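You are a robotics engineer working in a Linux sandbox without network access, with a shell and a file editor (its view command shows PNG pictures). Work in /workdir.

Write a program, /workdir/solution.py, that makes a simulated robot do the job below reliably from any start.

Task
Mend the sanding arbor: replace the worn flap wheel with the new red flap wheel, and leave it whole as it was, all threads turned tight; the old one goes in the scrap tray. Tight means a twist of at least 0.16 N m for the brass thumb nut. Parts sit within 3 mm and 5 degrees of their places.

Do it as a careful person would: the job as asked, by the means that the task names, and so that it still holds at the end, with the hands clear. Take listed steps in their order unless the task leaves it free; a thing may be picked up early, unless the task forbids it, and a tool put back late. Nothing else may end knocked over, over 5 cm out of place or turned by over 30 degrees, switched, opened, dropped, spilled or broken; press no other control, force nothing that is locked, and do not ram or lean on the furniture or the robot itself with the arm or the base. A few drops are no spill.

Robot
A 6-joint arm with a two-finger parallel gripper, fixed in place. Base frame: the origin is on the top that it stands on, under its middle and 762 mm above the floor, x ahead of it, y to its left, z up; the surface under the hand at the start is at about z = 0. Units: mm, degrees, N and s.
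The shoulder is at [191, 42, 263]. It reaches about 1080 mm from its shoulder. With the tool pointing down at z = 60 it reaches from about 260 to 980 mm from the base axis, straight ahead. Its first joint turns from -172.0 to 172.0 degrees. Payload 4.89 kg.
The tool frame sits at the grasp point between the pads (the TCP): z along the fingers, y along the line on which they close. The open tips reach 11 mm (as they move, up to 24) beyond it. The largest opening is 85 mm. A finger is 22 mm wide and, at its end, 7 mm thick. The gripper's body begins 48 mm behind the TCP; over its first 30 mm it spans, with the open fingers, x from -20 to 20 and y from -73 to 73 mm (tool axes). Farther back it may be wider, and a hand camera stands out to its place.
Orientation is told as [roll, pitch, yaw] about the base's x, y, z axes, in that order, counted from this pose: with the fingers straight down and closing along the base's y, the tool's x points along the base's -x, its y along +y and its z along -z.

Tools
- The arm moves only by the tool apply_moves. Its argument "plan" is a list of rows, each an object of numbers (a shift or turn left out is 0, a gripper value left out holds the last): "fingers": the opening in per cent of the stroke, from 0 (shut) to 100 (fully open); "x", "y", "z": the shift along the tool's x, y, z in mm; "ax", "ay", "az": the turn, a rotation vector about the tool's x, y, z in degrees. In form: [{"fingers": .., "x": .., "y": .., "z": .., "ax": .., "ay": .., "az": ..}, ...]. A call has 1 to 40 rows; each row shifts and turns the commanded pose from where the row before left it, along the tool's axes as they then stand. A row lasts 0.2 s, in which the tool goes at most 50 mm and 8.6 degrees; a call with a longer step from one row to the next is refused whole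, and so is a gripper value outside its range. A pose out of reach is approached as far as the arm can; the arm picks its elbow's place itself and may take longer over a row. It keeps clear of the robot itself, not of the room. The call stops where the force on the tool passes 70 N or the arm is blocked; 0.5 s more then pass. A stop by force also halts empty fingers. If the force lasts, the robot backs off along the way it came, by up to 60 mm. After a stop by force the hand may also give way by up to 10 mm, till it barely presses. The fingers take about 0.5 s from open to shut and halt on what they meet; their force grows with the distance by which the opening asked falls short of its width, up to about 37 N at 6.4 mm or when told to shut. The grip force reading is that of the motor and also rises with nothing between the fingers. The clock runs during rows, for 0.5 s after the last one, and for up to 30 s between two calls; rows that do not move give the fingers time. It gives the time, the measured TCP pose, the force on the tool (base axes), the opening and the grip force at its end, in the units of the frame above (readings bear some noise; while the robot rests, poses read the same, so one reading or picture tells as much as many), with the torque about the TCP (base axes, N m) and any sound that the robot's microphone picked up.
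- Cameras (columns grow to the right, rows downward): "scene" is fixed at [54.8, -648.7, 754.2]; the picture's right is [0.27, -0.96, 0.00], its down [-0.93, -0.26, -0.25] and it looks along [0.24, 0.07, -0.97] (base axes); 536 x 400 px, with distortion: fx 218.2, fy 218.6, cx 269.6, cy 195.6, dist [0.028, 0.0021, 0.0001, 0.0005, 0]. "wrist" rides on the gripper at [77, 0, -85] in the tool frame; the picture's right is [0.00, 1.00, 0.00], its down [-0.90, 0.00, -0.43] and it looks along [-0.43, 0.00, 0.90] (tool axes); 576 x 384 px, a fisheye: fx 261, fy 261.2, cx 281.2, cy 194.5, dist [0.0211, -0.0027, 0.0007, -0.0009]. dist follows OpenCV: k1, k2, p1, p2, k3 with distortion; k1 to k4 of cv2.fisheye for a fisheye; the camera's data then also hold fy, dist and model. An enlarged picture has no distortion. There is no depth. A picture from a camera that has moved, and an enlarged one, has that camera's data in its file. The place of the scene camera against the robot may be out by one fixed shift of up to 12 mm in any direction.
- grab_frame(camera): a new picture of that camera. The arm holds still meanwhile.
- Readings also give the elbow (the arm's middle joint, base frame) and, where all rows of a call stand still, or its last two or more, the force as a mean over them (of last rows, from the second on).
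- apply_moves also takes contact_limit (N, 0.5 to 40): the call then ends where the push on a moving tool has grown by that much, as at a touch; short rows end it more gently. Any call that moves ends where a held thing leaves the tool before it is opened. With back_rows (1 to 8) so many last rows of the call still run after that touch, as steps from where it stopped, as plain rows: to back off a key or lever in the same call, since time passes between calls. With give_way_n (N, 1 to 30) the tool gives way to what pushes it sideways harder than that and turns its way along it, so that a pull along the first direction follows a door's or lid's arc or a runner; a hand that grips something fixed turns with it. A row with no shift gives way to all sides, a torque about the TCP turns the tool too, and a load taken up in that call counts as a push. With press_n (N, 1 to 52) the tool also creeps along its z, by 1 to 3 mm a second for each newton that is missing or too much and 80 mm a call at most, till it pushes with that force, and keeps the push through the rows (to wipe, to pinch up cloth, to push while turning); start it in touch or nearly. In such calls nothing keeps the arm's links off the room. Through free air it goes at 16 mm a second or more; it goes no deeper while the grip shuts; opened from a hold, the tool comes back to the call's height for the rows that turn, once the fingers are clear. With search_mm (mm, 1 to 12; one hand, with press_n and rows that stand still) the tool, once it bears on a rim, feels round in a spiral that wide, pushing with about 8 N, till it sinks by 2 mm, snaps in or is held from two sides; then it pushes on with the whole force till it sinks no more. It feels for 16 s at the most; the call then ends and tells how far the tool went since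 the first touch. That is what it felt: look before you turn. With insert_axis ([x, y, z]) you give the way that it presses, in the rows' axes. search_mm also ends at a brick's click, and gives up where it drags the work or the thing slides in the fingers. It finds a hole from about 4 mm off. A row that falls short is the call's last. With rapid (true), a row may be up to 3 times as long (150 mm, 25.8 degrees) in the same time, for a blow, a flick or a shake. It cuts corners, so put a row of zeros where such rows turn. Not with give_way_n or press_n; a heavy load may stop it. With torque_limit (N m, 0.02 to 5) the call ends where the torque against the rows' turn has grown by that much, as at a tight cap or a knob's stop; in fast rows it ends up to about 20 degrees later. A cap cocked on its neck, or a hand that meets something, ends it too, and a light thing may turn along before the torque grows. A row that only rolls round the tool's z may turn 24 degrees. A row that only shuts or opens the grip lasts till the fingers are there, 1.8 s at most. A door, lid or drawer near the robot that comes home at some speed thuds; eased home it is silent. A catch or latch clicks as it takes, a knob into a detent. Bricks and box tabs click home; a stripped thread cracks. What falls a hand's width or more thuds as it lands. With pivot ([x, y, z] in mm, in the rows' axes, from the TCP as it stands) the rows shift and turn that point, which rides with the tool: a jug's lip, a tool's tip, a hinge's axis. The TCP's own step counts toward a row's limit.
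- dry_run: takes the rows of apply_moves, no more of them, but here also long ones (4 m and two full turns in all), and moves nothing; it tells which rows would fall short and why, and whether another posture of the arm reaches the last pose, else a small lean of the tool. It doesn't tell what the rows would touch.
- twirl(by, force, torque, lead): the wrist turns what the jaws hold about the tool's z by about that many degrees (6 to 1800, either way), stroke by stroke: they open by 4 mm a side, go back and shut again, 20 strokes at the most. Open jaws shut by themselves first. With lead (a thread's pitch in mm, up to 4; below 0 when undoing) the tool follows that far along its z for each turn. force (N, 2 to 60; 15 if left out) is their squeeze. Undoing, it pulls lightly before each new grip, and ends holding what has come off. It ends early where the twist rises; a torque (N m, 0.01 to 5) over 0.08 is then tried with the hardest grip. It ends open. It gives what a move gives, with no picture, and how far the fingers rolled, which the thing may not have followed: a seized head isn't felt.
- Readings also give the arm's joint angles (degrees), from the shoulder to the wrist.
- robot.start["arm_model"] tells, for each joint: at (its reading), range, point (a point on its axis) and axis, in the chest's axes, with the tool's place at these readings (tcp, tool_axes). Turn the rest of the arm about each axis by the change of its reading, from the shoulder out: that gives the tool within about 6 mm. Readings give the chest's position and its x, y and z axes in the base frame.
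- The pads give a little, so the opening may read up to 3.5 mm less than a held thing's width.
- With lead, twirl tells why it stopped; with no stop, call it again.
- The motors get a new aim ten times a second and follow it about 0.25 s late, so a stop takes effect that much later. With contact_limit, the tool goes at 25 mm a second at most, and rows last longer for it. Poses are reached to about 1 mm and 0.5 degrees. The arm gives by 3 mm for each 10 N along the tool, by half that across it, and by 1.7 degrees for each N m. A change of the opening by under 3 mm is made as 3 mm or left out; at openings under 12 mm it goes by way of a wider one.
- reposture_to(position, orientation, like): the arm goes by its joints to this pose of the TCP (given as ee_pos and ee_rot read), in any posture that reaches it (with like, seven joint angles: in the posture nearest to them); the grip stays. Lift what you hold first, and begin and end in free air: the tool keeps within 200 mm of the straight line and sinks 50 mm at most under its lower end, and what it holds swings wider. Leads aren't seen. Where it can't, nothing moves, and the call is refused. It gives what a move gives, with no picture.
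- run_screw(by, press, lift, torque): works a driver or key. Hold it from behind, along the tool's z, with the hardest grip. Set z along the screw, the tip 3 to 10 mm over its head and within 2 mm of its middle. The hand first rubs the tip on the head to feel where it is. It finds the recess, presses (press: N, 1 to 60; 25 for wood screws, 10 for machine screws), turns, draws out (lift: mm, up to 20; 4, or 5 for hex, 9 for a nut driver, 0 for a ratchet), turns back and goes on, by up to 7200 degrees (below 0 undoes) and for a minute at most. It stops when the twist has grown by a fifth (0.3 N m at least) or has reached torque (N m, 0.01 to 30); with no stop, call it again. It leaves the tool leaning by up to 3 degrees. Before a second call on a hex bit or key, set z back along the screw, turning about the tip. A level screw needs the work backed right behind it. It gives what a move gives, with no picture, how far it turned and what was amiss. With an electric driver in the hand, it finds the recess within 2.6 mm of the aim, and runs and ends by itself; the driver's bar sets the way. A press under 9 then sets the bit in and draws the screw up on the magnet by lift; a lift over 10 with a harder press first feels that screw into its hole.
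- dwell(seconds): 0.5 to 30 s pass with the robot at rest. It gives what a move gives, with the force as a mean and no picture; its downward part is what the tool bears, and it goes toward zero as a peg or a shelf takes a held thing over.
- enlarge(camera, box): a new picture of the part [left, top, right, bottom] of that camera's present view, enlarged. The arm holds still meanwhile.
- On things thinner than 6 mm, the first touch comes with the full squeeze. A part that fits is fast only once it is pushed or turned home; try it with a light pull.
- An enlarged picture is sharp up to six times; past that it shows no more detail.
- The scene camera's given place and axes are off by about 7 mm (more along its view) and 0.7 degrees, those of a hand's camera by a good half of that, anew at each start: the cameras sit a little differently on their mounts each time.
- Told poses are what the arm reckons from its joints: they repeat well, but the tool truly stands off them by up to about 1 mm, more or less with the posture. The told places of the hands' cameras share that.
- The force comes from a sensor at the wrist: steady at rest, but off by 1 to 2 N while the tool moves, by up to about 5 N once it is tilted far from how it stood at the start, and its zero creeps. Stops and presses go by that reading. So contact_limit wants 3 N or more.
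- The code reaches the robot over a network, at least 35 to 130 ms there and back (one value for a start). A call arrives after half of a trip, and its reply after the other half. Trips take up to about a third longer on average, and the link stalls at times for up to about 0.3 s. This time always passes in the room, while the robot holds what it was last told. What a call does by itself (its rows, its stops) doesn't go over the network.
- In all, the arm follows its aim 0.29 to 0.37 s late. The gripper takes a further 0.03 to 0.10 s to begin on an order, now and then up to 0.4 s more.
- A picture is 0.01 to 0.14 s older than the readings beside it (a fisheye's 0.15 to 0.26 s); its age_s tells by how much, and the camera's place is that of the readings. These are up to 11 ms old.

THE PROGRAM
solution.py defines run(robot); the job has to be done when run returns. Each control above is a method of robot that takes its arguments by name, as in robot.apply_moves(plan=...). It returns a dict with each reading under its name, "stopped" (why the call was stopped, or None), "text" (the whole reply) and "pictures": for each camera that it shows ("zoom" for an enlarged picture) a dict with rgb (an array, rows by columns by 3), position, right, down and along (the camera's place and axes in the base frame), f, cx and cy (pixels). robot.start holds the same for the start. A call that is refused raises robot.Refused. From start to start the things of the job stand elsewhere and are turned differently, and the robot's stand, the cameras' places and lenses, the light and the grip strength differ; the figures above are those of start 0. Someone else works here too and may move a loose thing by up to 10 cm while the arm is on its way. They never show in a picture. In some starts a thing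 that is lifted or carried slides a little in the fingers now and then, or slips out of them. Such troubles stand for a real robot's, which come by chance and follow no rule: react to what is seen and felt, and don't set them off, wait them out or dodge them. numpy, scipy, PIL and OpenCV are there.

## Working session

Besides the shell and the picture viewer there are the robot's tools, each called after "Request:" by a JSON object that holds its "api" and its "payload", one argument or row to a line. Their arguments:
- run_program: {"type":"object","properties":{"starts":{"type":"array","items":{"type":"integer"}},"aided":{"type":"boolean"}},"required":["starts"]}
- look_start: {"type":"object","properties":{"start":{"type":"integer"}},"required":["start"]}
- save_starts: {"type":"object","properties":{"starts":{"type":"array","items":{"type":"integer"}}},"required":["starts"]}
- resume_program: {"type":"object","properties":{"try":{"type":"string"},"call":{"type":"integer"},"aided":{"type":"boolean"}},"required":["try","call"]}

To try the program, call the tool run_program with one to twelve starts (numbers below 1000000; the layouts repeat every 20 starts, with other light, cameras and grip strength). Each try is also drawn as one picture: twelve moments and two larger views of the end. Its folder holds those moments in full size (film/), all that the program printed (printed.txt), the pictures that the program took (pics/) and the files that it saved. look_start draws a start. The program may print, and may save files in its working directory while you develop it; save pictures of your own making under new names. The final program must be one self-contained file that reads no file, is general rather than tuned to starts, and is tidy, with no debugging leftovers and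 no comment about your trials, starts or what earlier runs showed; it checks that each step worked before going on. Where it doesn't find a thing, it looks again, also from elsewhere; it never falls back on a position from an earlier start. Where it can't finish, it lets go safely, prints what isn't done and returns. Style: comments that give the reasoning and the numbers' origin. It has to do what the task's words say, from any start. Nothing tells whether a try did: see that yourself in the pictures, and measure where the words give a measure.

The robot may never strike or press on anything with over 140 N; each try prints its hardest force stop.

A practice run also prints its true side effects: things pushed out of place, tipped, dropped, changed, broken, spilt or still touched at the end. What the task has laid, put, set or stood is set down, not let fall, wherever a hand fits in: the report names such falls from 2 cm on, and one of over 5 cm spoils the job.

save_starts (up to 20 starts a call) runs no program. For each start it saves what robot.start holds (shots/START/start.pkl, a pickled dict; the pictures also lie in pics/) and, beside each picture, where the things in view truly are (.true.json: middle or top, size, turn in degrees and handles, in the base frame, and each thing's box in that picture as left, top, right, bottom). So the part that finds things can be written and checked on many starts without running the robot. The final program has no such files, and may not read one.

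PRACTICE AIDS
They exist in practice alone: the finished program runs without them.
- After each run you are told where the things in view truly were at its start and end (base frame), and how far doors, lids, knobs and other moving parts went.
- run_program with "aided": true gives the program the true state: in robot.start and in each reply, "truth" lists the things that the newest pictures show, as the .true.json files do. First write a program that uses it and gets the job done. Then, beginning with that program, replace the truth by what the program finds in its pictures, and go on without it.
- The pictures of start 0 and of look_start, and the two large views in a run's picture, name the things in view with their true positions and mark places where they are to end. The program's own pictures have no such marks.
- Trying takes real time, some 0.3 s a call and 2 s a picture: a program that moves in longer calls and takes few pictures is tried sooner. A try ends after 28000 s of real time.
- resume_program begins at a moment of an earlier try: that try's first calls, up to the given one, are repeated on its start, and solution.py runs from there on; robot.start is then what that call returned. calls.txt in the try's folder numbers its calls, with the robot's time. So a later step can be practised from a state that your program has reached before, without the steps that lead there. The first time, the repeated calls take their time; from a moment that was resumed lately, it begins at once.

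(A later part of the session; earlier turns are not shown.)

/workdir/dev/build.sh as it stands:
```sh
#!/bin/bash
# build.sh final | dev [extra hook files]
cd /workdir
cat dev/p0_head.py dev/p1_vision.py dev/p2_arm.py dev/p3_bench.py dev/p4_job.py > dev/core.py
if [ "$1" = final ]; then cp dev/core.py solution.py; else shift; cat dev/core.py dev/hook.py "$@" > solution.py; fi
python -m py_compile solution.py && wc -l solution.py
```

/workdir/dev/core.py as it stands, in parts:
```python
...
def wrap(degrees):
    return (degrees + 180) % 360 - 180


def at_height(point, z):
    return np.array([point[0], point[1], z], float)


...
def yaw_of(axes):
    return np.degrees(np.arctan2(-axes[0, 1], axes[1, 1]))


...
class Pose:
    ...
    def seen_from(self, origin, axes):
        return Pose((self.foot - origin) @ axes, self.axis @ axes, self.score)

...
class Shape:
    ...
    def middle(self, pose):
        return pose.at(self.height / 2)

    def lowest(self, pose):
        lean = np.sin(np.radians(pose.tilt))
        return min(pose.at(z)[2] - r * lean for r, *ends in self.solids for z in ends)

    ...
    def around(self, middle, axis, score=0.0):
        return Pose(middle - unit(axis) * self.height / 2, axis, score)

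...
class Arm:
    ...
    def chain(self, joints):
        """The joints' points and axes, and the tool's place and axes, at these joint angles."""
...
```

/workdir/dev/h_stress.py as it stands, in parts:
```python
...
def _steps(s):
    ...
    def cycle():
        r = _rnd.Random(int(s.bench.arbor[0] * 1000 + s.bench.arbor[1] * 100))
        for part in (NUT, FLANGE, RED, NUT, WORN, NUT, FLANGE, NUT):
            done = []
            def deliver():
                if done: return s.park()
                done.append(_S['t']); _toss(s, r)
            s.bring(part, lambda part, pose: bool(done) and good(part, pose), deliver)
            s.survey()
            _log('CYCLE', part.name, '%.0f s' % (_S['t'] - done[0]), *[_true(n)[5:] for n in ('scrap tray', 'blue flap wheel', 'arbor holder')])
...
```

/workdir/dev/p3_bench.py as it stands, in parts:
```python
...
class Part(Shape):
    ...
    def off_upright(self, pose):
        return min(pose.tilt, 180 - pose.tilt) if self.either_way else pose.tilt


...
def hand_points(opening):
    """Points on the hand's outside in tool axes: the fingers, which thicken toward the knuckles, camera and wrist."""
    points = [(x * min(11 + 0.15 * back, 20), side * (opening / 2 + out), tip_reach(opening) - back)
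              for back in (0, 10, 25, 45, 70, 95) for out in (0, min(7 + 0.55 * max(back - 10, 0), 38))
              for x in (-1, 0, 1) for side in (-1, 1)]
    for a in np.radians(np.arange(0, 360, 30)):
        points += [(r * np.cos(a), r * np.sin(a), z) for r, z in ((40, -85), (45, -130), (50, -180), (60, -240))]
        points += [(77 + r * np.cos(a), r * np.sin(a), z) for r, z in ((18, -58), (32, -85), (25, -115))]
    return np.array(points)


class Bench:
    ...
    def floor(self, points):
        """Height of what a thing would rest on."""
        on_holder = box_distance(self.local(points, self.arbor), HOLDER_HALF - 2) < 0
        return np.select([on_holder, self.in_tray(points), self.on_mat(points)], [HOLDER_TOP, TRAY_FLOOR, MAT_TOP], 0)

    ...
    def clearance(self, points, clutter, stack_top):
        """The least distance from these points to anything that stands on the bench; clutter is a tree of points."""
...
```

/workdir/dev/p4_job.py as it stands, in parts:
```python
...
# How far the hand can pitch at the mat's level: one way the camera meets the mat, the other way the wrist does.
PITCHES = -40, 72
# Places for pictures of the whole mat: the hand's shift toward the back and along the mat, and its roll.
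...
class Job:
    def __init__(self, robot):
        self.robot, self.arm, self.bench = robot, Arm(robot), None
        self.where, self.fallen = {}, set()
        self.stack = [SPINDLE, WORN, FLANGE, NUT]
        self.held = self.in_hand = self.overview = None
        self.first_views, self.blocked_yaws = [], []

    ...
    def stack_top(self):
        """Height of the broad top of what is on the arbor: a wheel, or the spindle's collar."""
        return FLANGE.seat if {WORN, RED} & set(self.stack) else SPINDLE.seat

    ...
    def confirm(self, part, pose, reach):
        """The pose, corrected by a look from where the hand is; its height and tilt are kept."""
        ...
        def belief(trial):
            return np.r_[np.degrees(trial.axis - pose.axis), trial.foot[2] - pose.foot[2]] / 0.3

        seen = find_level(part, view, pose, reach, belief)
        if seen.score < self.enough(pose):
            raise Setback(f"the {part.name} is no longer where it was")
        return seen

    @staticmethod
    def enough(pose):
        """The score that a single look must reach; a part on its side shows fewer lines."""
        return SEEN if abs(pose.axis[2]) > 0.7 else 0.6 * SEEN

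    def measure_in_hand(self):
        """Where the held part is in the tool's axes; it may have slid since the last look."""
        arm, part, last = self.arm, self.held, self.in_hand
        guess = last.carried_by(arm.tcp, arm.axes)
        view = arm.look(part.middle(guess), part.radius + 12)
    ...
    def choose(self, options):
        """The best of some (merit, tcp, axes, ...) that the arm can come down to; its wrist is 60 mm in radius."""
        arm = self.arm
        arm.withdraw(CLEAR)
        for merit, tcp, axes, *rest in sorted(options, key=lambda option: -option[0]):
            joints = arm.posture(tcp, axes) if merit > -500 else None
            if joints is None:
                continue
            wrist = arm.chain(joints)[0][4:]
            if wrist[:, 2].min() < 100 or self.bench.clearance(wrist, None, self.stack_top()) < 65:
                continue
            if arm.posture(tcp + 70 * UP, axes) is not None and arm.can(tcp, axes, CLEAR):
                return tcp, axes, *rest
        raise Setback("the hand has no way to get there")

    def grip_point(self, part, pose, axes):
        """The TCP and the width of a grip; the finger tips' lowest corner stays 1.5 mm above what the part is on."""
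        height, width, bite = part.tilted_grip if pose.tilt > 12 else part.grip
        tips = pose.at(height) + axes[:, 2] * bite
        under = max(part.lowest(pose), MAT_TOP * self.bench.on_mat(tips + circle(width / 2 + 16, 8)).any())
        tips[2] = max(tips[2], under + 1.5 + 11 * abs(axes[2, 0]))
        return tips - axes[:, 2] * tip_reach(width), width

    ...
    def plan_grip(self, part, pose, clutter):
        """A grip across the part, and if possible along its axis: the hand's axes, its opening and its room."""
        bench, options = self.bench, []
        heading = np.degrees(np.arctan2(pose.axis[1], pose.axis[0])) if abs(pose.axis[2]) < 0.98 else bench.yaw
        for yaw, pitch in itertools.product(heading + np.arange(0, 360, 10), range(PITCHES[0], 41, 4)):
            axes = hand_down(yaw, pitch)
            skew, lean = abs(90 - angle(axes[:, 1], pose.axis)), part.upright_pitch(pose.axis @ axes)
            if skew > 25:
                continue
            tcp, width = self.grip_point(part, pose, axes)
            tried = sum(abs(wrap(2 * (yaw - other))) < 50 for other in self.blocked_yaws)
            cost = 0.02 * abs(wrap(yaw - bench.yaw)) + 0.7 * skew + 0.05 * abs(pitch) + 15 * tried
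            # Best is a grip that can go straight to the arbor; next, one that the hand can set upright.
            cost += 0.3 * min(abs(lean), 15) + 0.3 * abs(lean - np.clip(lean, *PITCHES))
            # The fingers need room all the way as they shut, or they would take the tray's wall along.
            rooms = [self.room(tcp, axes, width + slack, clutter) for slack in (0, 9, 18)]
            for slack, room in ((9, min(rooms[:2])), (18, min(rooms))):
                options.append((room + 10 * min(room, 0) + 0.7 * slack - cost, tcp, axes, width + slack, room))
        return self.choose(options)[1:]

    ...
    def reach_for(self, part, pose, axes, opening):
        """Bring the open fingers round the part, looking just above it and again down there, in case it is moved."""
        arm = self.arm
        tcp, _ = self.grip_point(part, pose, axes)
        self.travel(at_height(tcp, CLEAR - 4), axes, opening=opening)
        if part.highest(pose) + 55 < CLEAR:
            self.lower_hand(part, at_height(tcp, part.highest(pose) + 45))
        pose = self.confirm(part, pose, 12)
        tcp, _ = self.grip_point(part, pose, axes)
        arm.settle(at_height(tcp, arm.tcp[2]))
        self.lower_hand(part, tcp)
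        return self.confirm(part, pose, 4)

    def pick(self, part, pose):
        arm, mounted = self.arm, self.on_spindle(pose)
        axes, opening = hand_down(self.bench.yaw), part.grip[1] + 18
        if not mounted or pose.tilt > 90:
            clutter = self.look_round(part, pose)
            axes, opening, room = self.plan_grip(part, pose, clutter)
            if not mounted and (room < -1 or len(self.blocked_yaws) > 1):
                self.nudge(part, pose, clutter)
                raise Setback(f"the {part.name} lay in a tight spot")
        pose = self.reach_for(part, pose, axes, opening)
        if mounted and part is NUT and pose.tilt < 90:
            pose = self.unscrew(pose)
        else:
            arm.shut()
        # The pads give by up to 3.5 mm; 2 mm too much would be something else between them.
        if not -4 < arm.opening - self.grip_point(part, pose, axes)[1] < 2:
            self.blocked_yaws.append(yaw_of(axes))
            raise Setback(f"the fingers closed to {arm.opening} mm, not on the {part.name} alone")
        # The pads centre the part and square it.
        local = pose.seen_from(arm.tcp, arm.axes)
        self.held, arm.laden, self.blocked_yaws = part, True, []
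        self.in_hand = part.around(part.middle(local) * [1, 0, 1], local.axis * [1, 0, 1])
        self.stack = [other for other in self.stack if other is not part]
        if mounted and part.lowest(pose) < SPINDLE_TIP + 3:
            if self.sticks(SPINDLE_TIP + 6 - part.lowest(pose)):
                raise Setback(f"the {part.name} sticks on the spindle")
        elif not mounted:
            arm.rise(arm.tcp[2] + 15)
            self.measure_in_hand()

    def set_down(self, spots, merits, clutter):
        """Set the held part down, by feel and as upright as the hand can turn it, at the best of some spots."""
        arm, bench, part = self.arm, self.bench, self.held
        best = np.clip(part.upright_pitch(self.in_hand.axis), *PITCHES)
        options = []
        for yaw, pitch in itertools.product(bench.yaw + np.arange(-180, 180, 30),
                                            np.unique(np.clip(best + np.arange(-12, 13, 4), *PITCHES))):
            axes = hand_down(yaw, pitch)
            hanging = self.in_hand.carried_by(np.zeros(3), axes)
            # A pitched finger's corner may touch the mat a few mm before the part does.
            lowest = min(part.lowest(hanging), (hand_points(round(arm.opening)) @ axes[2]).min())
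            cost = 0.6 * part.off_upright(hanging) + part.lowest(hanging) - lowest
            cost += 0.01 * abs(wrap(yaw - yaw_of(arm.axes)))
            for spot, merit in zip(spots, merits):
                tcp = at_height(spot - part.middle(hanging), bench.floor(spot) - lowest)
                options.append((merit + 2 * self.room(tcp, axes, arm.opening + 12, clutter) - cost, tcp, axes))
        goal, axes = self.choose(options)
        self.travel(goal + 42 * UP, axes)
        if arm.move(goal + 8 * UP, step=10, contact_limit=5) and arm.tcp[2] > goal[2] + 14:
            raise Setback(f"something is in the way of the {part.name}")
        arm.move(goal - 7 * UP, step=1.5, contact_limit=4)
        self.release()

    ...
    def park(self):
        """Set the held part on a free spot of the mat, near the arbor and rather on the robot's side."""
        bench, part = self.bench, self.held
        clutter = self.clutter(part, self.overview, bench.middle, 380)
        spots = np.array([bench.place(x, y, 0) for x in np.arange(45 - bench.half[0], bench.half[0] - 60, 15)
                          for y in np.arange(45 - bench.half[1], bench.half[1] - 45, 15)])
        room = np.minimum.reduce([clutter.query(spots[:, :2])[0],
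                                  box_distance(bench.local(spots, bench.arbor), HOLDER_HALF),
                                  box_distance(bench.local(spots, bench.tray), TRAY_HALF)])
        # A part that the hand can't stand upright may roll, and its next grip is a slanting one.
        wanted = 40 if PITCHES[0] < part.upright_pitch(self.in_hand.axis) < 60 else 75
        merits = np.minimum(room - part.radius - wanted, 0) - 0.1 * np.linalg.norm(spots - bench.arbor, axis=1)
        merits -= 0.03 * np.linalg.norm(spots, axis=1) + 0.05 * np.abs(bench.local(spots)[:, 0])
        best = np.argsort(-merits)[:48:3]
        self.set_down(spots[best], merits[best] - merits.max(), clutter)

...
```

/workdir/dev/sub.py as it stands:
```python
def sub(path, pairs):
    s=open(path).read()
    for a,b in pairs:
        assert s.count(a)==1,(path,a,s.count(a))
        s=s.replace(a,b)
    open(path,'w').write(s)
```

```bash
cd /workdir; python - <<'E'
import sys; sys.path.insert(0,'dev')
from sub import sub
sub('dev/p3_bench.py',[
("for r, z in ((40, -85), (45, -130), (50, -180), (60, -240))]","for r, z in ((40, -85), (45, -130), (60, -190), (60, -300))]"),
])
sub('dev/p4_job.py',[
("PITCHES = -40, 72","PITCHES = -40, 76"),
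("self.first_views, self.blocked_yaws = [], []","self.first_views, self.blocked_yaws, self.missed = [], [], []"),
("wrist = arm.chain(joints)[0][4:]","wrist = arm.chain(joints)[0][4:6]"),
("self.bench.clearance(wrist, None, self.stack_top()) < 65","self.bench.clearance(wrist, None, self.stack_top()) < 80"),
("its wrist is 60 mm in radius.","its wrist's joints reach out by 70 mm."),
("            if skew > 25:","            if skew > 15:"),
("0.7 * skew + 0.05 * abs(pitch) + 15 * tried","1.2 * skew + 0.05 * abs(pitch) + 15 * tried"),
("cost += 0.3 * min(abs(lean), 15) + 0.3 * abs(lean - np.clip(lean, *PITCHES))","cost += 0.3 * min(abs(lean), 6) + 5 * (abs(lean) > 5) + 0.3 * abs(lean - np.clip(lean, -30, 55))"),
("options.append((room + 10 * min(room, 0) + 0.7 * slack - cost,","options.append((0.6 * room + 10 * min(room, 0) + 0.6 * slack - cost,"),
("""        pose = self.confirm(part, pose, 12)
        tcp, _""","""        pose = self.recheck(part, pose, 12)
        tcp, _"""),
("""        return self.confirm(part, pose, 4)
""","""        return self.recheck(part, pose, 4)
"""),
("""    @staticmethod
    def enough(pose):""",'''    def recheck(self, part, pose, reach):
        """Like confirm; but a part that was missed and then found in the same place is merely hidden from here."""
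        try:
            return self.confirm(part, pose, reach)
        except Setback:
            if any(np.linalg.norm(pose.foot - spot) < 4 for spot in self.missed):
                return pose
            self.missed.append(pose.foot)
            raise

    @staticmethod
    def enough(pose):'''),
("""        # The pads give by up to 3.5 mm; 2 mm too much would be something else between them.
        if not -4 < arm.opening - self.grip_point(part, pose, axes)[1] < 2:
""","""        # The pads give by up to 3.5 mm; 2 mm more than a skew part takes would be something else between them.
        local = pose.seen_from(arm.tcp, arm.axes)
        excess = arm.opening - self.grip_point(part, pose, axes)[1]
        if not -4 < excess < 2 + 0.7 * part.height * abs(local.axis[1]):
"""),
("""        # The pads centre the part and square it.
        local = pose.seen_from(arm.tcp, arm.axes)
        self.held, arm.laden, self.blocked_yaws = part, True, []
        self.in_hand = part.around(part.middle(local) * [1, 0, 1], local.axis * [1, 0, 1])
""","""        # The pads centre the part; if they got down to its width, they have squared it too.
        self.held, arm.laden, self.blocked_yaws, self.missed = part, True, [], []
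        self.in_hand = part.around(part.middle(local) * [1, 0, 1], local.axis * [1, excess > 1, 1])
"""),
("""            cost = 0.6 * part.off_upright(hanging) + part.lowest(hanging) - lowest
            cost += 0.01 * abs(wrap(yaw - yaw_of(arm.axes)))
            for spot, merit in zip(spots, merits):
                tcp = at_height(spot - part.middle(hanging), bench.floor(spot) - lowest)
                options.append((merit + 2 * self.room(tcp, axes, arm.opening + 12, clutter) - cost, tcp, axes))
""","""            # Let go at under 70 degrees, the flange and the nut tip onto their feet.
            tilt = part.off_upright(hanging)
            cost = 0.6 * tilt + 25 * (tilt > 69) + part.lowest(hanging) - lowest
            cost += 0.01 * abs(wrap(yaw - yaw_of(arm.axes)))
            for spot, merit in zip(spots, merits):
                tcp = at_height(spot - part.middle(hanging), bench.floor(spot) - lowest)
                room = self.room(tcp, axes, arm.opening + 12, clutter)
                if room > 0:
                    options.append((merit + 2 * room - cost, tcp, axes))
"""),
("""np.unique(np.clip(best + np.arange(-12, 13, 4), *PITCHES))):""","""np.unique(np.clip(best + np.array([-30, -12, -5, 0, 5, 12]), *PITCHES))):"""),
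("""        best = np.argsort(-merits)[:48:3]
""","""        best = np.argsort(-merits)[np.arange(24) ** 2 // 3 + np.arange(24)]
"""),
])
E
grep -n "def park" -A18 dev/p4_job.py; dev/build.sh dev dev/h_stress.py; sed -i 's/for part in (NUT, FLANGE, RED, NUT, WORN, NUT, FLANGE, NUT)/for part in (NUT, FLANGE, FLANGE, RED, WORN, FLANGE, NUT, FLANGE)/' dev/h_stress.py;  dev/build.sh dev dev/h_stress.py
```

```text
468:    def park(self):
469-        """Set the held part on a free spot of the mat, near the arbor and rather on the robot's side."""
470-        bench, part = self.bench, self.held
471-        clutter = self.clutter(part, self.overview, bench.middle, 380)
472-        spots = np.array([bench.place(x, y, 0) for x in np.arange(45 - bench.half[0], bench.half[0] - 60, 15)
473-                          for y in np.arange(45 - bench.half[1], bench.half[1] - 45, 15)])
474-        room = np.minimum.reduce([clutter.query(spots[:, :2])[0],
475-                                  box_distance(bench.local(spots, bench.arbor), HOLDER_HALF),
476-                                  box_distance(bench.local(spots, bench.tray), TRAY_HALF)])
477-        # A part that the hand can't stand upright may roll, and its next grip is a slanting one.
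478-        wanted = 40 if PITCHES[0] < part.upright_pitch(self.in_hand.axis) < 60 else 75
479-        merits = np.minimum(room - part.radius - wanted, 0) - 0.1 * np.linalg.norm(spots - bench.arbor, axis=1)
480-        merits -= 0.03 * np.linalg.norm(spots, axis=1) + 0.05 * np.abs(bench.local(spots)[:, 0])
481-        best = np.argsort(-merits)[np.arange(24) ** 2 // 3 + np.arange(24)]
482-        self.set_down(spots[best], merits[best] - merits.max(), clutter)
483-
484-    def scrap(self):
485-        """Set the held wheel in the tray, as near its middle as the arm reaches."""
486-        offsets = np.array([[x, y, 0] for x in range(-24, 25, 8) for y in range(-24, 25, 8)])
1613 solution.py
1613 solution.py
```

```bash
cd /workdir && ls && wc -l dev/*.py && cat dev/build.sh && cat dev/p0_head.py dev/p1_vision.py
```

```text
__pycache__
dev
dev_bak_017
dev_bak_022
pics
runs
shots
solution.py
start0
    71 dev/aided2.py
    48 dev/base.py
    88 dev/collect.py
  1503 dev/core.py
    61 dev/h_data.py
    34 dev/h_flip.py
    45 dev/h_stress.py
    16 dev/h_t1.py
    65 dev/hook.py
     6 dev/p0_head.py
   482 dev/p1_vision.py
   195 dev/p2_arm.py
   142 dev/p3_bench.py
   678 dev/p4_job.py
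    12 dev/sheet.py
     6 dev/sub.py
    19 dev/sum.py
    13 dev/t_cand.py
    27 dev/t_data.py
    36 dev/t_geom.py
    14 dev/t_geom2.py
    27 dev/t_grain.py
    25 dev/t_map.py
    31 dev/t_neg.py
    50 dev/t_prof.py
    22 dev/t_prof2.py
    18 dev/t_show.py
    14 dev/t_show2.py
     5 dev/t_starts.py
    17 dev/t_var.py
    22 dev/tools.py
  3792 total
#!/bin/bash
# build.sh final | dev [extra hook files]
cd /workdir
cat dev/p0_head.py dev/p1_vision.py dev/p2_arm.py dev/p3_bench.py dev/p4_job.py > dev/core.py
if [ "$1" = final ]; then cp dev/core.py solution.py; else shift; cat dev/core.py dev/hook.py "$@" > solution.py; fi
python -m py_compile solution.py && wc -l solution.py
"""Mend the sanding arbor: nut, flange and worn wheel come off; red wheel, flange and nut go on.

Every part is moved by the same loop: find it with the hand camera, stop if it already is where it belongs,
else pick it up and deliver it. A part that was moved, slid or dropped is thus simply found and fetched again.
Units are mm, degrees and N; heights count from the bench top.
"""
import contextlib
import functools
import itertools

import cv2
import numpy as np
from scipy.ndimage import map_coordinates
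from scipy.optimize import least_squares
from scipy.spatial import ConvexHull, cKDTree
from scipy.spatial.transform import Rotation

UP = np.array([0.0, 0.0, 1.0])
# Shares of a fitted outline that lie on the picture's lines. Chance fits on other things reach a quarter or so.
FAINTLY, SEEN, CLEARLY = 0.1, 0.27, 0.42


# ---------------------------------------------------------------- geometry

def unit(v):
    return np.asarray(v, float) / np.linalg.norm(v)


def turn(axis, degrees):
    return cv2.Rodrigues(unit(axis) * np.radians(degrees))[0]


def angle(a, b):
    return np.degrees(np.arctan2(np.linalg.norm(np.cross(a, b)), np.dot(a, b)))


def swing(a, b):
    """The shortest rotation that takes direction a to direction b."""
    normal = np.cross(a, b)
    if np.linalg.norm(normal) < 1e-9:
        normal = np.cross(a, [0.6, 0.8, 0])
    return turn(normal, angle(a, b))


def wrap(degrees):
    return (degrees + 180) % 360 - 180


def at_height(point, z):
    return np.array([point[0], point[1], z], float)


def gap(a, b):
    """Distance as seen from above."""
    return float(np.hypot(a[0] - b[0], a[1] - b[1]))


def ring(radius, angles, z):
    return np.stack(np.broadcast_arrays(radius * np.cos(angles), radius * np.sin(angles), z), -1)


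def circle(radius, count, z=0):
    return ring(radius, 2 * np.pi * np.arange(count) / count, z)


def hand_down(yaw, pitch=0.0):
    """Tool axes (as columns), fingers down. A positive pitch about the closing line raises the camera's side."""
    return turn(UP, yaw) @ turn([0, 1, 0], pitch) @ np.diag([-1.0, 1.0, -1.0])


def yaw_of(axes):
    return np.degrees(np.arctan2(-axes[0, 1], axes[1, 1]))


def pitched(axes):
    return bool(angle(axes[:, 2], -UP) > 15)


def tip_reach(opening):
    """How far the finger tips stand beyond the TCP: they swing on 57 mm links, from 11 mm (open) to 24."""
    return np.sqrt(56.8 ** 2 - (opening / 2 - 5.3) ** 2) - 32.3


class Pose:
    """Where a round part is: the middle of its lower face, and the direction from there to its upper face."""

    def __init__(self, foot, axis=UP, score=0.0):
        self.foot, self.axis, self.score = np.array(foot, float), unit(axis), score

    def at(self, height):
        return self.foot + height * self.axis

    @property
    def tilt(self):
        return angle(self.axis, UP)

    def seen_from(self, origin, axes):
        return Pose((self.foot - origin) @ axes, self.axis @ axes, self.score)

    def carried_by(self, origin, axes):
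        return Pose(origin + axes @ self.foot, axes @ self.axis, self.score)


# ---------------------------------------------------------------- pictures

class View:
    """A picture with its camera. mount corrects the told camera: a shift (mm) and a turn (degrees) in its own axes."""

    def __init__(self, picture, mount=np.zeros(6), hand=None):
        self.data, self.rgb, self.hand = picture, picture.get("rgb"), hand
        self.focal = np.array([picture["f"], picture.get("fy", picture["f"])])
        self.middle = np.array([picture["cx"], picture["cy"]])
        self.model = picture.get("model")
        self.memo = {}
        self.remount(mount)

    def remount(self, mount):
        told = Rotation.from_matrix(np.array([self.data[k] for k in ("right", "down", "along")]).T).as_matrix()
        self.eye = np.asarray(self.data["position"]) + told @ mount[:3]
        self.axes = told @ Rotation.from_rotvec(mount[3:], degrees=True).as_matrix()

    def project(self, points):
        v = (np.asarray(points, float) - self.eye) @ self.axes
        k = self.data.get("dist")
        if self.model == "fisheye":
            r = np.hypot(v[..., 0], v[..., 1]) + 1e-9
            t = np.arctan2(r, v[..., 2])
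            flat = v[..., :2] * (t * np.polyval([k[3], k[2], k[1], k[0], 1], np.minimum(t, 1.4) ** 2) / r)[..., None]
        else:
            flat = v[..., :2] / np.maximum(v[..., 2:], 1e-3)
            if self.model == "radial":
                flat = flat * np.polyval([k[4], k[1], k[0], 1], np.minimum((flat ** 2).sum(-1), 4))[..., None]
        return flat * self.focal + self.middle

    def ray(self, pixel):
        flat = (np.asarray(pixel, float) - self.middle) / self.focal
        if self.model:
            undistort = cv2.fisheye.undistortPoints if self.model == "fisheye" else cv2.undistortPoints
            flat = undistort(flat.reshape(1, 1, 2), np.eye(3), np.asarray(self.data["dist"], float)).ravel()
        return self.axes @ unit([flat[0], flat[1], 1])

    def on_level(self, pixel, z):
        ray = self.ray(pixel)
        return self.eye + ray * (z - self.eye[2]) / ray[2]

    def px_per_mm(self, point):
        return self.focal[0] / np.linalg.norm(point - self.eye)

    def shows(self, pixels, margin=2):
        height, width = self.rgb.shape[:2]
        return ((pixels > margin) & (pixels < np.array([width, height]) - 1 - margin)).all(-1)

    def behind_fingers(self, points):
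        """Which points the hand's own fingers (22 mm wide, 7 thick at the end, then thicker) hide."""
        if self.hand is None:
            return np.zeros(len(points), bool)
        tcp, axes, opening = self.hand
        eye, local = (self.eye - tcp) @ axes, (points - tcp) @ axes
        hidden = np.zeros(len(points), bool)
        for x in np.linspace(-11.5, 11.5, 7):
            share = (x - eye[0]) / np.minimum(local[:, 0] - eye[0], -1e-6)
            _, y, z = (eye + share[:, None] * (local - eye)).T
            back, side = tip_reach(opening) + 1 - z, np.abs(y) - opening / 2
            hidden |= (share < 1) & (back > 0) & (side > -0.7) & (side < 8 + 0.7 * back)
        return hidden

    def tensor(self, blur):
        """The colour structure tensor (xx, xy, yy): edges of any colour or polarity, as bare metal needs.

        The square root evens out dark and bright; the unit is the picture's noise, taken from its flat areas.
        """
        blur = max(0.8, round(blur * 2) / 2)
        if blur not in self.memo:
            image = cv2.GaussianBlur(np.sqrt(self.rgb.astype(np.float32) + 4), (0, 0), blur)
            gx, gy = (cv2.Sobel(image, cv2.CV_32F, *order) for order in ((1, 0), (0, 1)))
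            field = np.stack([(gx * gx).sum(2), (gx * gy).sum(2), (gy * gy).sum(2)])
            self.memo[blur] = field / (np.percentile(field[0] + field[2], 30) + 0.05 / blur)
        return self.memo[blur]

    def grain(self, scale, smear):
        """The direction across the lines within smear mm, as a complex number of twice its angle, 1 long if clear."""
        key = round(scale), smear
        if key not in self.memo:
            xx, xy, yy = (cv2.GaussianBlur(part, (0, 0), smear * scale) for part in self.tensor(0.3 * scale))
            self.memo[key] = (xx - yy + 2j * xy) / (xx + yy + 8)
        return self.memo[key]


def hues(rgb):
    """log(red / green) and log(blue / green): brightness drops out, and a colour cast is a constant shift."""
    logs = np.log(rgb.astype(np.float32) + 8)
    return logs[..., [0, 2]] - logs[..., 1:2]


class Chart:
    """A picture redrawn as a square map of the level on which centre lies."""

    def __init__(self, view, centre, half, cell):
        steps = np.arange(-half, half, cell) + cell / 2
        self.cell = cell
        self.points = centre + np.stack(np.meshgrid(steps, steps, [0.0]), -1)[:, :, 0]
        pixels = view.project(self.points).astype(np.float32)
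        self.seen = view.shows(pixels) & ((self.points - view.eye) @ view.axes[:, 2] > 0)
        self.seen &= ~view.behind_fingers(self.points.reshape(-1, 3)).reshape(self.seen.shape)
        smooth = cv2.GaussianBlur(view.rgb, (0, 0), max(0.6, 0.4 * cell * view.px_per_mm(centre)))
        self.rgb = cv2.remap(smooth, pixels, None, cv2.INTER_LINEAR)
        self.hue = hues(self.rgb)

    def green(self):
        """A warm or cold cast moves the two hues against each other, so their sum marks green in any light."""
        return self.seen & (self.hue.sum(-1) < -0.24) & (self.hue[..., 0] < 0.08) & (self.hue[..., 1] < -0.05)

    def blobs(self, mask, least):
        """The points of each patch of at least that area, largest first; thin lines don't count."""
        mask = cv2.morphologyEx((mask & self.seen).astype(np.uint8), cv2.MORPH_OPEN, np.ones((3, 3)))
        count, labels, stats, _ = cv2.connectedComponentsWithStats(mask)
        kept = [i for i in range(1, count) if stats[i, cv2.CC_STAT_AREA] * self.cell ** 2 >= least]
        return sorted((self.points[labels == i] for i in kept), key=len, reverse=True)


class Shape:
    """A turned part: stacked cylinders (radius, from, to) and the circles (radius, height) that show as edges.

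    The flaps of a wheel show on its side as lines along its axis, and on its faces as lines that all touch one
    circle, of radius flaps.
    """
    EDGE, FACE_FLAP, SIDE_FLAP = range(3)

    def __init__(self, solids, rims, flaps=0):
        self.solids, self.rims, self.flaps = solids, rims, flaps
        self.radius = max(r for r, _, _ in solids)
        self.height = max(top for _, _, top in solids)

    def middle(self, pose):
        return pose.at(self.height / 2)

    def lowest(self, pose):
        lean = np.sin(np.radians(pose.tilt))
        return min(pose.at(z)[2] - r * lean for r, *ends in self.solids for z in ends)

    def highest(self, pose):
        return self.corners(pose)[:, 2].max()

    def corners(self, pose):
        """Points on the rims of the solids."""
        points = np.vstack([circle(r, 24, z) for r, *ends in self.solids for z in ends])
        return pose.foot + points @ swing(UP, pose.axis).T

    def around(self, middle, axis, score=0.0):
        return Pose(middle - unit(axis) * self.height / 2, axis, score)

    def outline(self, pose, view):
        """The lines that the view can show, in the part's own axes: points, tangents and kinds."""
        frame = swing(UP, pose.axis)
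        eye = (view.eye - pose.foot) @ frame
        reach, bearing = np.hypot(eye[0], eye[1]), np.arctan2(eye[1], eye[0])
        lines = []

        def add(points, tangents, kind):
            lines.append(np.c_[points.reshape(-1, 3), tangents.reshape(-1, 3), np.full(points.size // 3, kind)])

        def rim(r, z):
            a = np.linspace(0, 2 * np.pi, int(24 + 3 * min(r, 16)), endpoint=False)
            add(ring(r, a, z), ring(1, a + np.pi / 2, 0), self.EDGE)

        for r, low, high in self.solids:
            if reach > r + 15 and high - low > 5:
                sides = bearing + np.array([-1, 1]) * np.arccos(r / reach)
                a, z = np.meshgrid(sides, np.arange(low + 1.5, high - 1, 1.5))
                add(ring(r, a, z), ring(0, a, 1), self.EDGE)
        steepness = abs(eye[2] - self.height / 2) / max(reach, 1)
        # Seen nearly edge-on, a wheel's face lies hidden behind the ends of its flaps.
        if steepness > 0.3 or not self.flaps:
            for r, z in self.rims:
                rim(r, z)
        if self.flaps and steepness > 0.3:
            a = np.linspace(0, 2 * np.pi, 36, endpoint=False)
            for r, z in itertools.product((18, 20.5, 23), (0.7, self.height - 0.7)):
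                add(ring(r, a, z), ring(1, a + np.arcsin(self.flaps / r), 0), self.FACE_FLAP)
        if self.flaps and steepness < 1:
            a, z = np.meshgrid(bearing + np.linspace(-1, 1, 19), np.linspace(4, self.height - 4, 5))
            add(ring(self.radius, a, z), ring(0, a, 1), self.SIDE_FLAP)
            for z in (0.3, self.height - 0.3):
                rim(self.radius - 0.4, z)
        lines = np.vstack(lines)
        points = lines[:, :3]
        toward = (eye - points) / np.linalg.norm(eye - points, axis=1)[:, None]
        path = points[:, None] + toward[:, None] * np.geomspace(0.4, 70, 24)[:, None]
        radial, z = np.hypot(path[..., 0], path[..., 1]), path[..., 2]
        seen = ~view.behind_fingers(pose.foot + points @ frame.T)
        for r, low, high in self.solids:
            seen &= ~((radial < r - 0.5) & (z > low + 0.3) & (z < high - 0.4)).any(1)
        return points[seen], lines[seen, 3:6], lines[seen, 6]


def drawn(view, pose, points, tangents):
    """Pixels and unit normals of a part's lines."""
    frame = swing(UP, pose.axis)
    pixels = view.project(pose.foot + points @ frame.T)
    along = view.project(pose.foot + (points + 0.1 * tangents) @ frame.T) - pixels
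    along /= np.linalg.norm(along, axis=1)[:, None] + 1e-9
    return pixels, along[:, ::-1] * [1, -1]


def shares(normals):
    """Weights that give each of four directions the same say, so that one long straight edge proves little."""
    kinds = np.rint(np.angle(normals @ [1, 1j]) * 4 / np.pi).astype(int) % 4
    return 0.25 / (np.bincount(kinds, minlength=4)[kinds] + 2)


def agreement(shape, view, pose, scale, smear):
    """A map of how well the picture's lines would run along the outline (1 at best) with the part's middle there."""
    step = max(1, int(smear * scale))
    pixels, normals = drawn(view, pose, *shape.outline(pose, view)[:2])
    cells = np.rint((pixels - view.project(shape.middle(pose))) / step).astype(int)
    half = np.abs(cells).max(initial=1)
    kernel = np.zeros((2 * half + 1, 2 * half + 1), np.complex64)
    np.add.at(kernel, (cells[:, 1] + half, cells[:, 0] + half), shares(normals) * (normals @ [1, 1j]) ** 2)
    field = view.grain(scale, smear)[::step, ::step]
    return sum(cv2.filter2D(np.float32(part(field)), -1, np.float32(part(kernel)), borderType=cv2.BORDER_CONSTANT)
               for part in (np.real, np.imag))


def slide(shape, views, poses, reach, rise, smear):
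    """Each of some poses, shifted by up to reach across and rise up or down to where the views agree with it best."""
    middle = shape.middle(poses[0])
    across, upward = (smear * np.arange(-int(limit / smear), int(limit / smear) + 1) for limit in (reach, rise))
    spots = middle + np.stack(np.meshgrid(across, across, upward), -1).reshape(-1, 3)
    scales = [view.px_per_mm(middle) for view in views]
    cells = [np.rint(view.project(spots) / max(1, int(smear * scale))).astype(int).T + 1
             for view, scale in zip(views, scales)]
    found = []
    for pose in poses:
        total = 0
        for view, scale, (u, v) in zip(views, scales, cells):
            votes = np.pad(agreement(shape, view, pose, scale, smear), 1)
            if len(views) > 1:
                # The views' rays may miss each other by a millimetre.
                votes = (votes + cv2.dilate(votes, np.ones((3, 3)))) / 2
            total = total + votes.take(np.ravel_multi_index((v, u), votes.shape, mode="clip"))
        found.append(shape.around(spots[total.argmax()], pose.axis, total.max() / len(views)))
    return sorted(found, key=lambda pose: -pose.score)


def snap(view, pixels, normals, scale, spread):
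    """For each outline point: the offset (px) along its normal to the likeliest edge, and that edge's weight."""
    offsets = np.linspace(-2.5, 2.5, 31) * spread * scale
    path = pixels[:, None] + normals[:, None] * offsets[:, None]
    xx, xy, yy = (map_coordinates(part, [path[..., 1], path[..., 0]], order=1, mode="nearest")
                  for part in view.tensor(0.3 * spread * scale))
    nx, ny = normals[:, :1], normals[:, 1:]
    across = nx * nx * xx + 2 * nx * ny * xy + ny * ny * yy
    left, here, right = (np.sqrt(np.maximum(across[:, i:29 + i], 0)) for i in range(3))
    clear = np.clip((2 * across - xx - yy) / (xx + yy + 40), 0, 1)[:, 1:-1]
    merit = clear * ((here >= left) & (here > right)) * np.exp(-0.5 * (offsets[1:-1] / (spread * scale)) ** 2)
    rows, best = np.arange(len(pixels)), (merit * here ** 0.3).argmax(1)
    left, here, right = left[rows, best], here[rows, best], right[rows, best]
    between = np.clip(0.5 * (right - left) / np.maximum(2 * here - left - right, 1e-6), -0.5, 0.5)
    return offsets[best + 1] + between * (offsets[1] - offsets[0]), merit[rows, best] * view.shows(pixels)


def matches(shape, view, pose, astray, spread):
    """Points of the part, the picture's lines on which they should lie (a pixel and a normal), weights, and a score.

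    An edge's point belongs on the nearest edge. A flap's line, as the picture shows it, has to touch the flaps'
    circle; the flaps on the side only add to the score. The whole picture is taken to be astray by some pixels.
    """
    points, tangents, kinds = shape.outline(pose, view)
    pixels, normals = drawn(view, pose, points, tangents)
    pixels, share, flap = pixels + astray, shares(normals), kinds != Shape.EDGE
    scale = view.px_per_mm(shape.middle(pose))
    offsets, weights = snap(view, pixels, normals, scale, max(spread, 0.9 / scale))
    if flap.any():
        grain = map_coordinates(view.grain(scale, 1.0), pixels[flap].T[::-1], order=1)
        skew = np.angle(grain * (normals[flap] @ [1, -1j]) ** 2, deg=True) / 2
        offsets[flap], weights[flap] = 0, np.abs(grain) * np.exp(-0.5 * (skew / (6 + 4 * spread)) ** 2)
        normals[flap] = ring(1, np.angle(grain) / 2, 0)[:, :2]
        points[flap] -= tangents[flap] * (points[flap] * tangents[flap]).sum(1)[:, None]
    pulls = normals / scale * np.sqrt(weights * (kinds != Shape.SIDE_FLAP))[:, None]
    return points, pixels + normals * offsets[:, None], pulls, weights @ share


def refine(shape, views, pose, belief=None, spreads=(1.2, 0.8, 0.5, 0.3, 0.3)):
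    """Pull a pose onto the lines in the views, with a search band (mm) that narrows.

    belief(pose) gives further residuals, each in units of its standard deviation. The score of the result is
    the share of the outline that has a line on it.
    """
    # The hand's told place is only good to 1 mm, so each of several views may be shifted a little as a whole.
    slack = np.array([[view.px_per_mm(pose.foot) * (len(views) > 1)] for view in views]) / 2
    astray = np.zeros((len(views), 2))
    for spread in spreads:
        frame, middle = swing(UP, pose.axis), shape.middle(pose)
        terms = [matches(shape, view, pose, shift, spread) for view, shift in zip(views, slack * astray)]

        def moved(x):
            tipped = Rotation.from_rotvec(frame[:, :2] @ x[3:5], degrees=True).as_matrix() @ frame
            return shape.around(middle + x[:3], tipped[:, 2]), tipped, astray + x[5:].reshape(-1, 2)

        def residuals(x):
            trial, tipped, shifts = moved(x)
            # Neighbouring points err together, so each counts as if good to 1 mm only.
            parts = [((view.project(trial.foot + points @ tipped.T) + shift - goals) * pulls).sum(1)
                     for view, shift, (points, goals, pulls, _) in zip(views, slack * shifts, terms)]
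            return np.concatenate(parts + [0.02 * x, shifts.ravel()] + ([belief(trial)] if belief else []))

        steps = np.eye(5 + astray.size)
        base = residuals(0 * steps[0])
        slopes = np.array([(residuals(0.01 * step) - base) / 0.01 for step in steps]).T
        pose, _, astray = moved(np.linalg.lstsq(slopes, -base, rcond=None)[0])
    pose.score = float(np.mean([score for *_, score in terms]))
    return pose


def standing(z, within=0.3):
    """The belief that a part stands upright on a face at height z."""
    return lambda pose: np.r_[pose.axis[:2] / np.radians(0.3), (pose.foot[2] - z) / within]


def find_level(shape, view, guess, reach, belief):
    """Fit a part that is within reach of the guess, about as high and turned alike."""
    for limit, smear in ((reach, 0.8), (2, 0.3)):
        guess, = slide(shape, [view], [guess], limit, 0, smear)
    return refine(shape, [view], guess, belief)


def find_any(shape, views, middle, reach, doubt):
    """The likeliest pose of a part within reach of a point, however it lies; doubt(pose) is taken off its score.

    On a level face it stands upright, stands on its head or lies on its side; else it leans on something.
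    Each of these is rarer than the one before and has more freedom to fit, so it has to score somewhat better.
    """
    def axes(*tilts):
        return [ring(np.sin(t), a, np.cos(t)) for t in np.radians(tilts) for a in np.radians(range(0, 360, 30))]

    def level(pose):
        return pose.axis[:2] / np.radians(0.1)

    def sideways(pose):
        return pose.axis[2:] / np.radians(0.1)

    def neighbours(pose, belief, by):
        ways = [] if belief is level else np.arange(0, 2 * np.pi, np.pi / 3)
        near = [pose.axis] + [swing(UP, pose.axis) @ ring(np.radians(by), way, 1) for way in ways]
        return [shape.around(shape.middle(pose), axis * [1, 1, belief is not sideways]) for axis in near]

    def judged(pose, belief, handicap):
        pose = refine(shape, views, pose, belief)
        pose.score -= handicap + doubt(pose)
        return pose

    found = []
    for handicap, belief, guesses in ((0, level, [UP]), (0.02, level, [-UP]), (0.03, sideways, axes(90)),
                                      (0.05, None, axes(20, 45, 70, 110, 135, 160))):
        if belief is not level and max(pose.score for pose in found) > CLEARLY:
            break
        for pose in slide(shape, views, [shape.around(middle, axis) for axis in guesses], reach, reach, 1.3)[:4]:
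            for by, limit, smear in ((12, 8, 1.0), (6, 3, 0.7)):
                pose = slide(shape, views, neighbours(pose, belief, by), limit, limit, smear)[0]
            found.append(judged(pose, belief, handicap))
    best = max(found, key=lambda pose: pose.score)
    return max(best, judged(best, None, 0.05), key=lambda pose: pose.score)


def calibrate(shape, views, guess):
    """The hand camera's true seat, and a standing part's place, from views of it with the hand turned and shifted.

    The seat is believed to be as told within 2.5 mm across the view, 5 mm along it and 0.4 degrees.
    """
    x, z = np.r_[np.zeros(6), guess.foot[:2]], guess.foot[2]
    for reach, within in ((16, 3), (4, 1), (2, 0.3)):
        fits, rays = [], []
        for view in views:
            view.remount(x[:6])
            fits.append(find_level(shape, view, Pose([*x[6:], z]), reach, standing(z, within)))
            rays.append(unit((fits[-1].at(shape.height) - view.eye) @ view.axes))

        def residuals(x):
            parts = [x[:6] / [2.5, 2.5, 5, 0.4, 0.4, 0.4]]
            for view, ray in zip(views, rays):
                view.remount(x[:6])
                parts.append(np.cross((np.r_[x[6:], z + shape.height] - view.eye) @ view.axes, ray) / 0.15)
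            return np.concatenate(parts)

        x = least_squares(residuals, x, loss="soft_l1").x
    # One view may be off, as with a glint on the metal; the loss above gives it little say.
    misses = np.sort(0.15 * np.linalg.norm(residuals(x)[6:].reshape(-1, 3), axis=1))
    return x[:6], Pose([*x[6:], z], UP, np.median([fit.score for fit in fits])), misses[:-1].max(initial=0)
```

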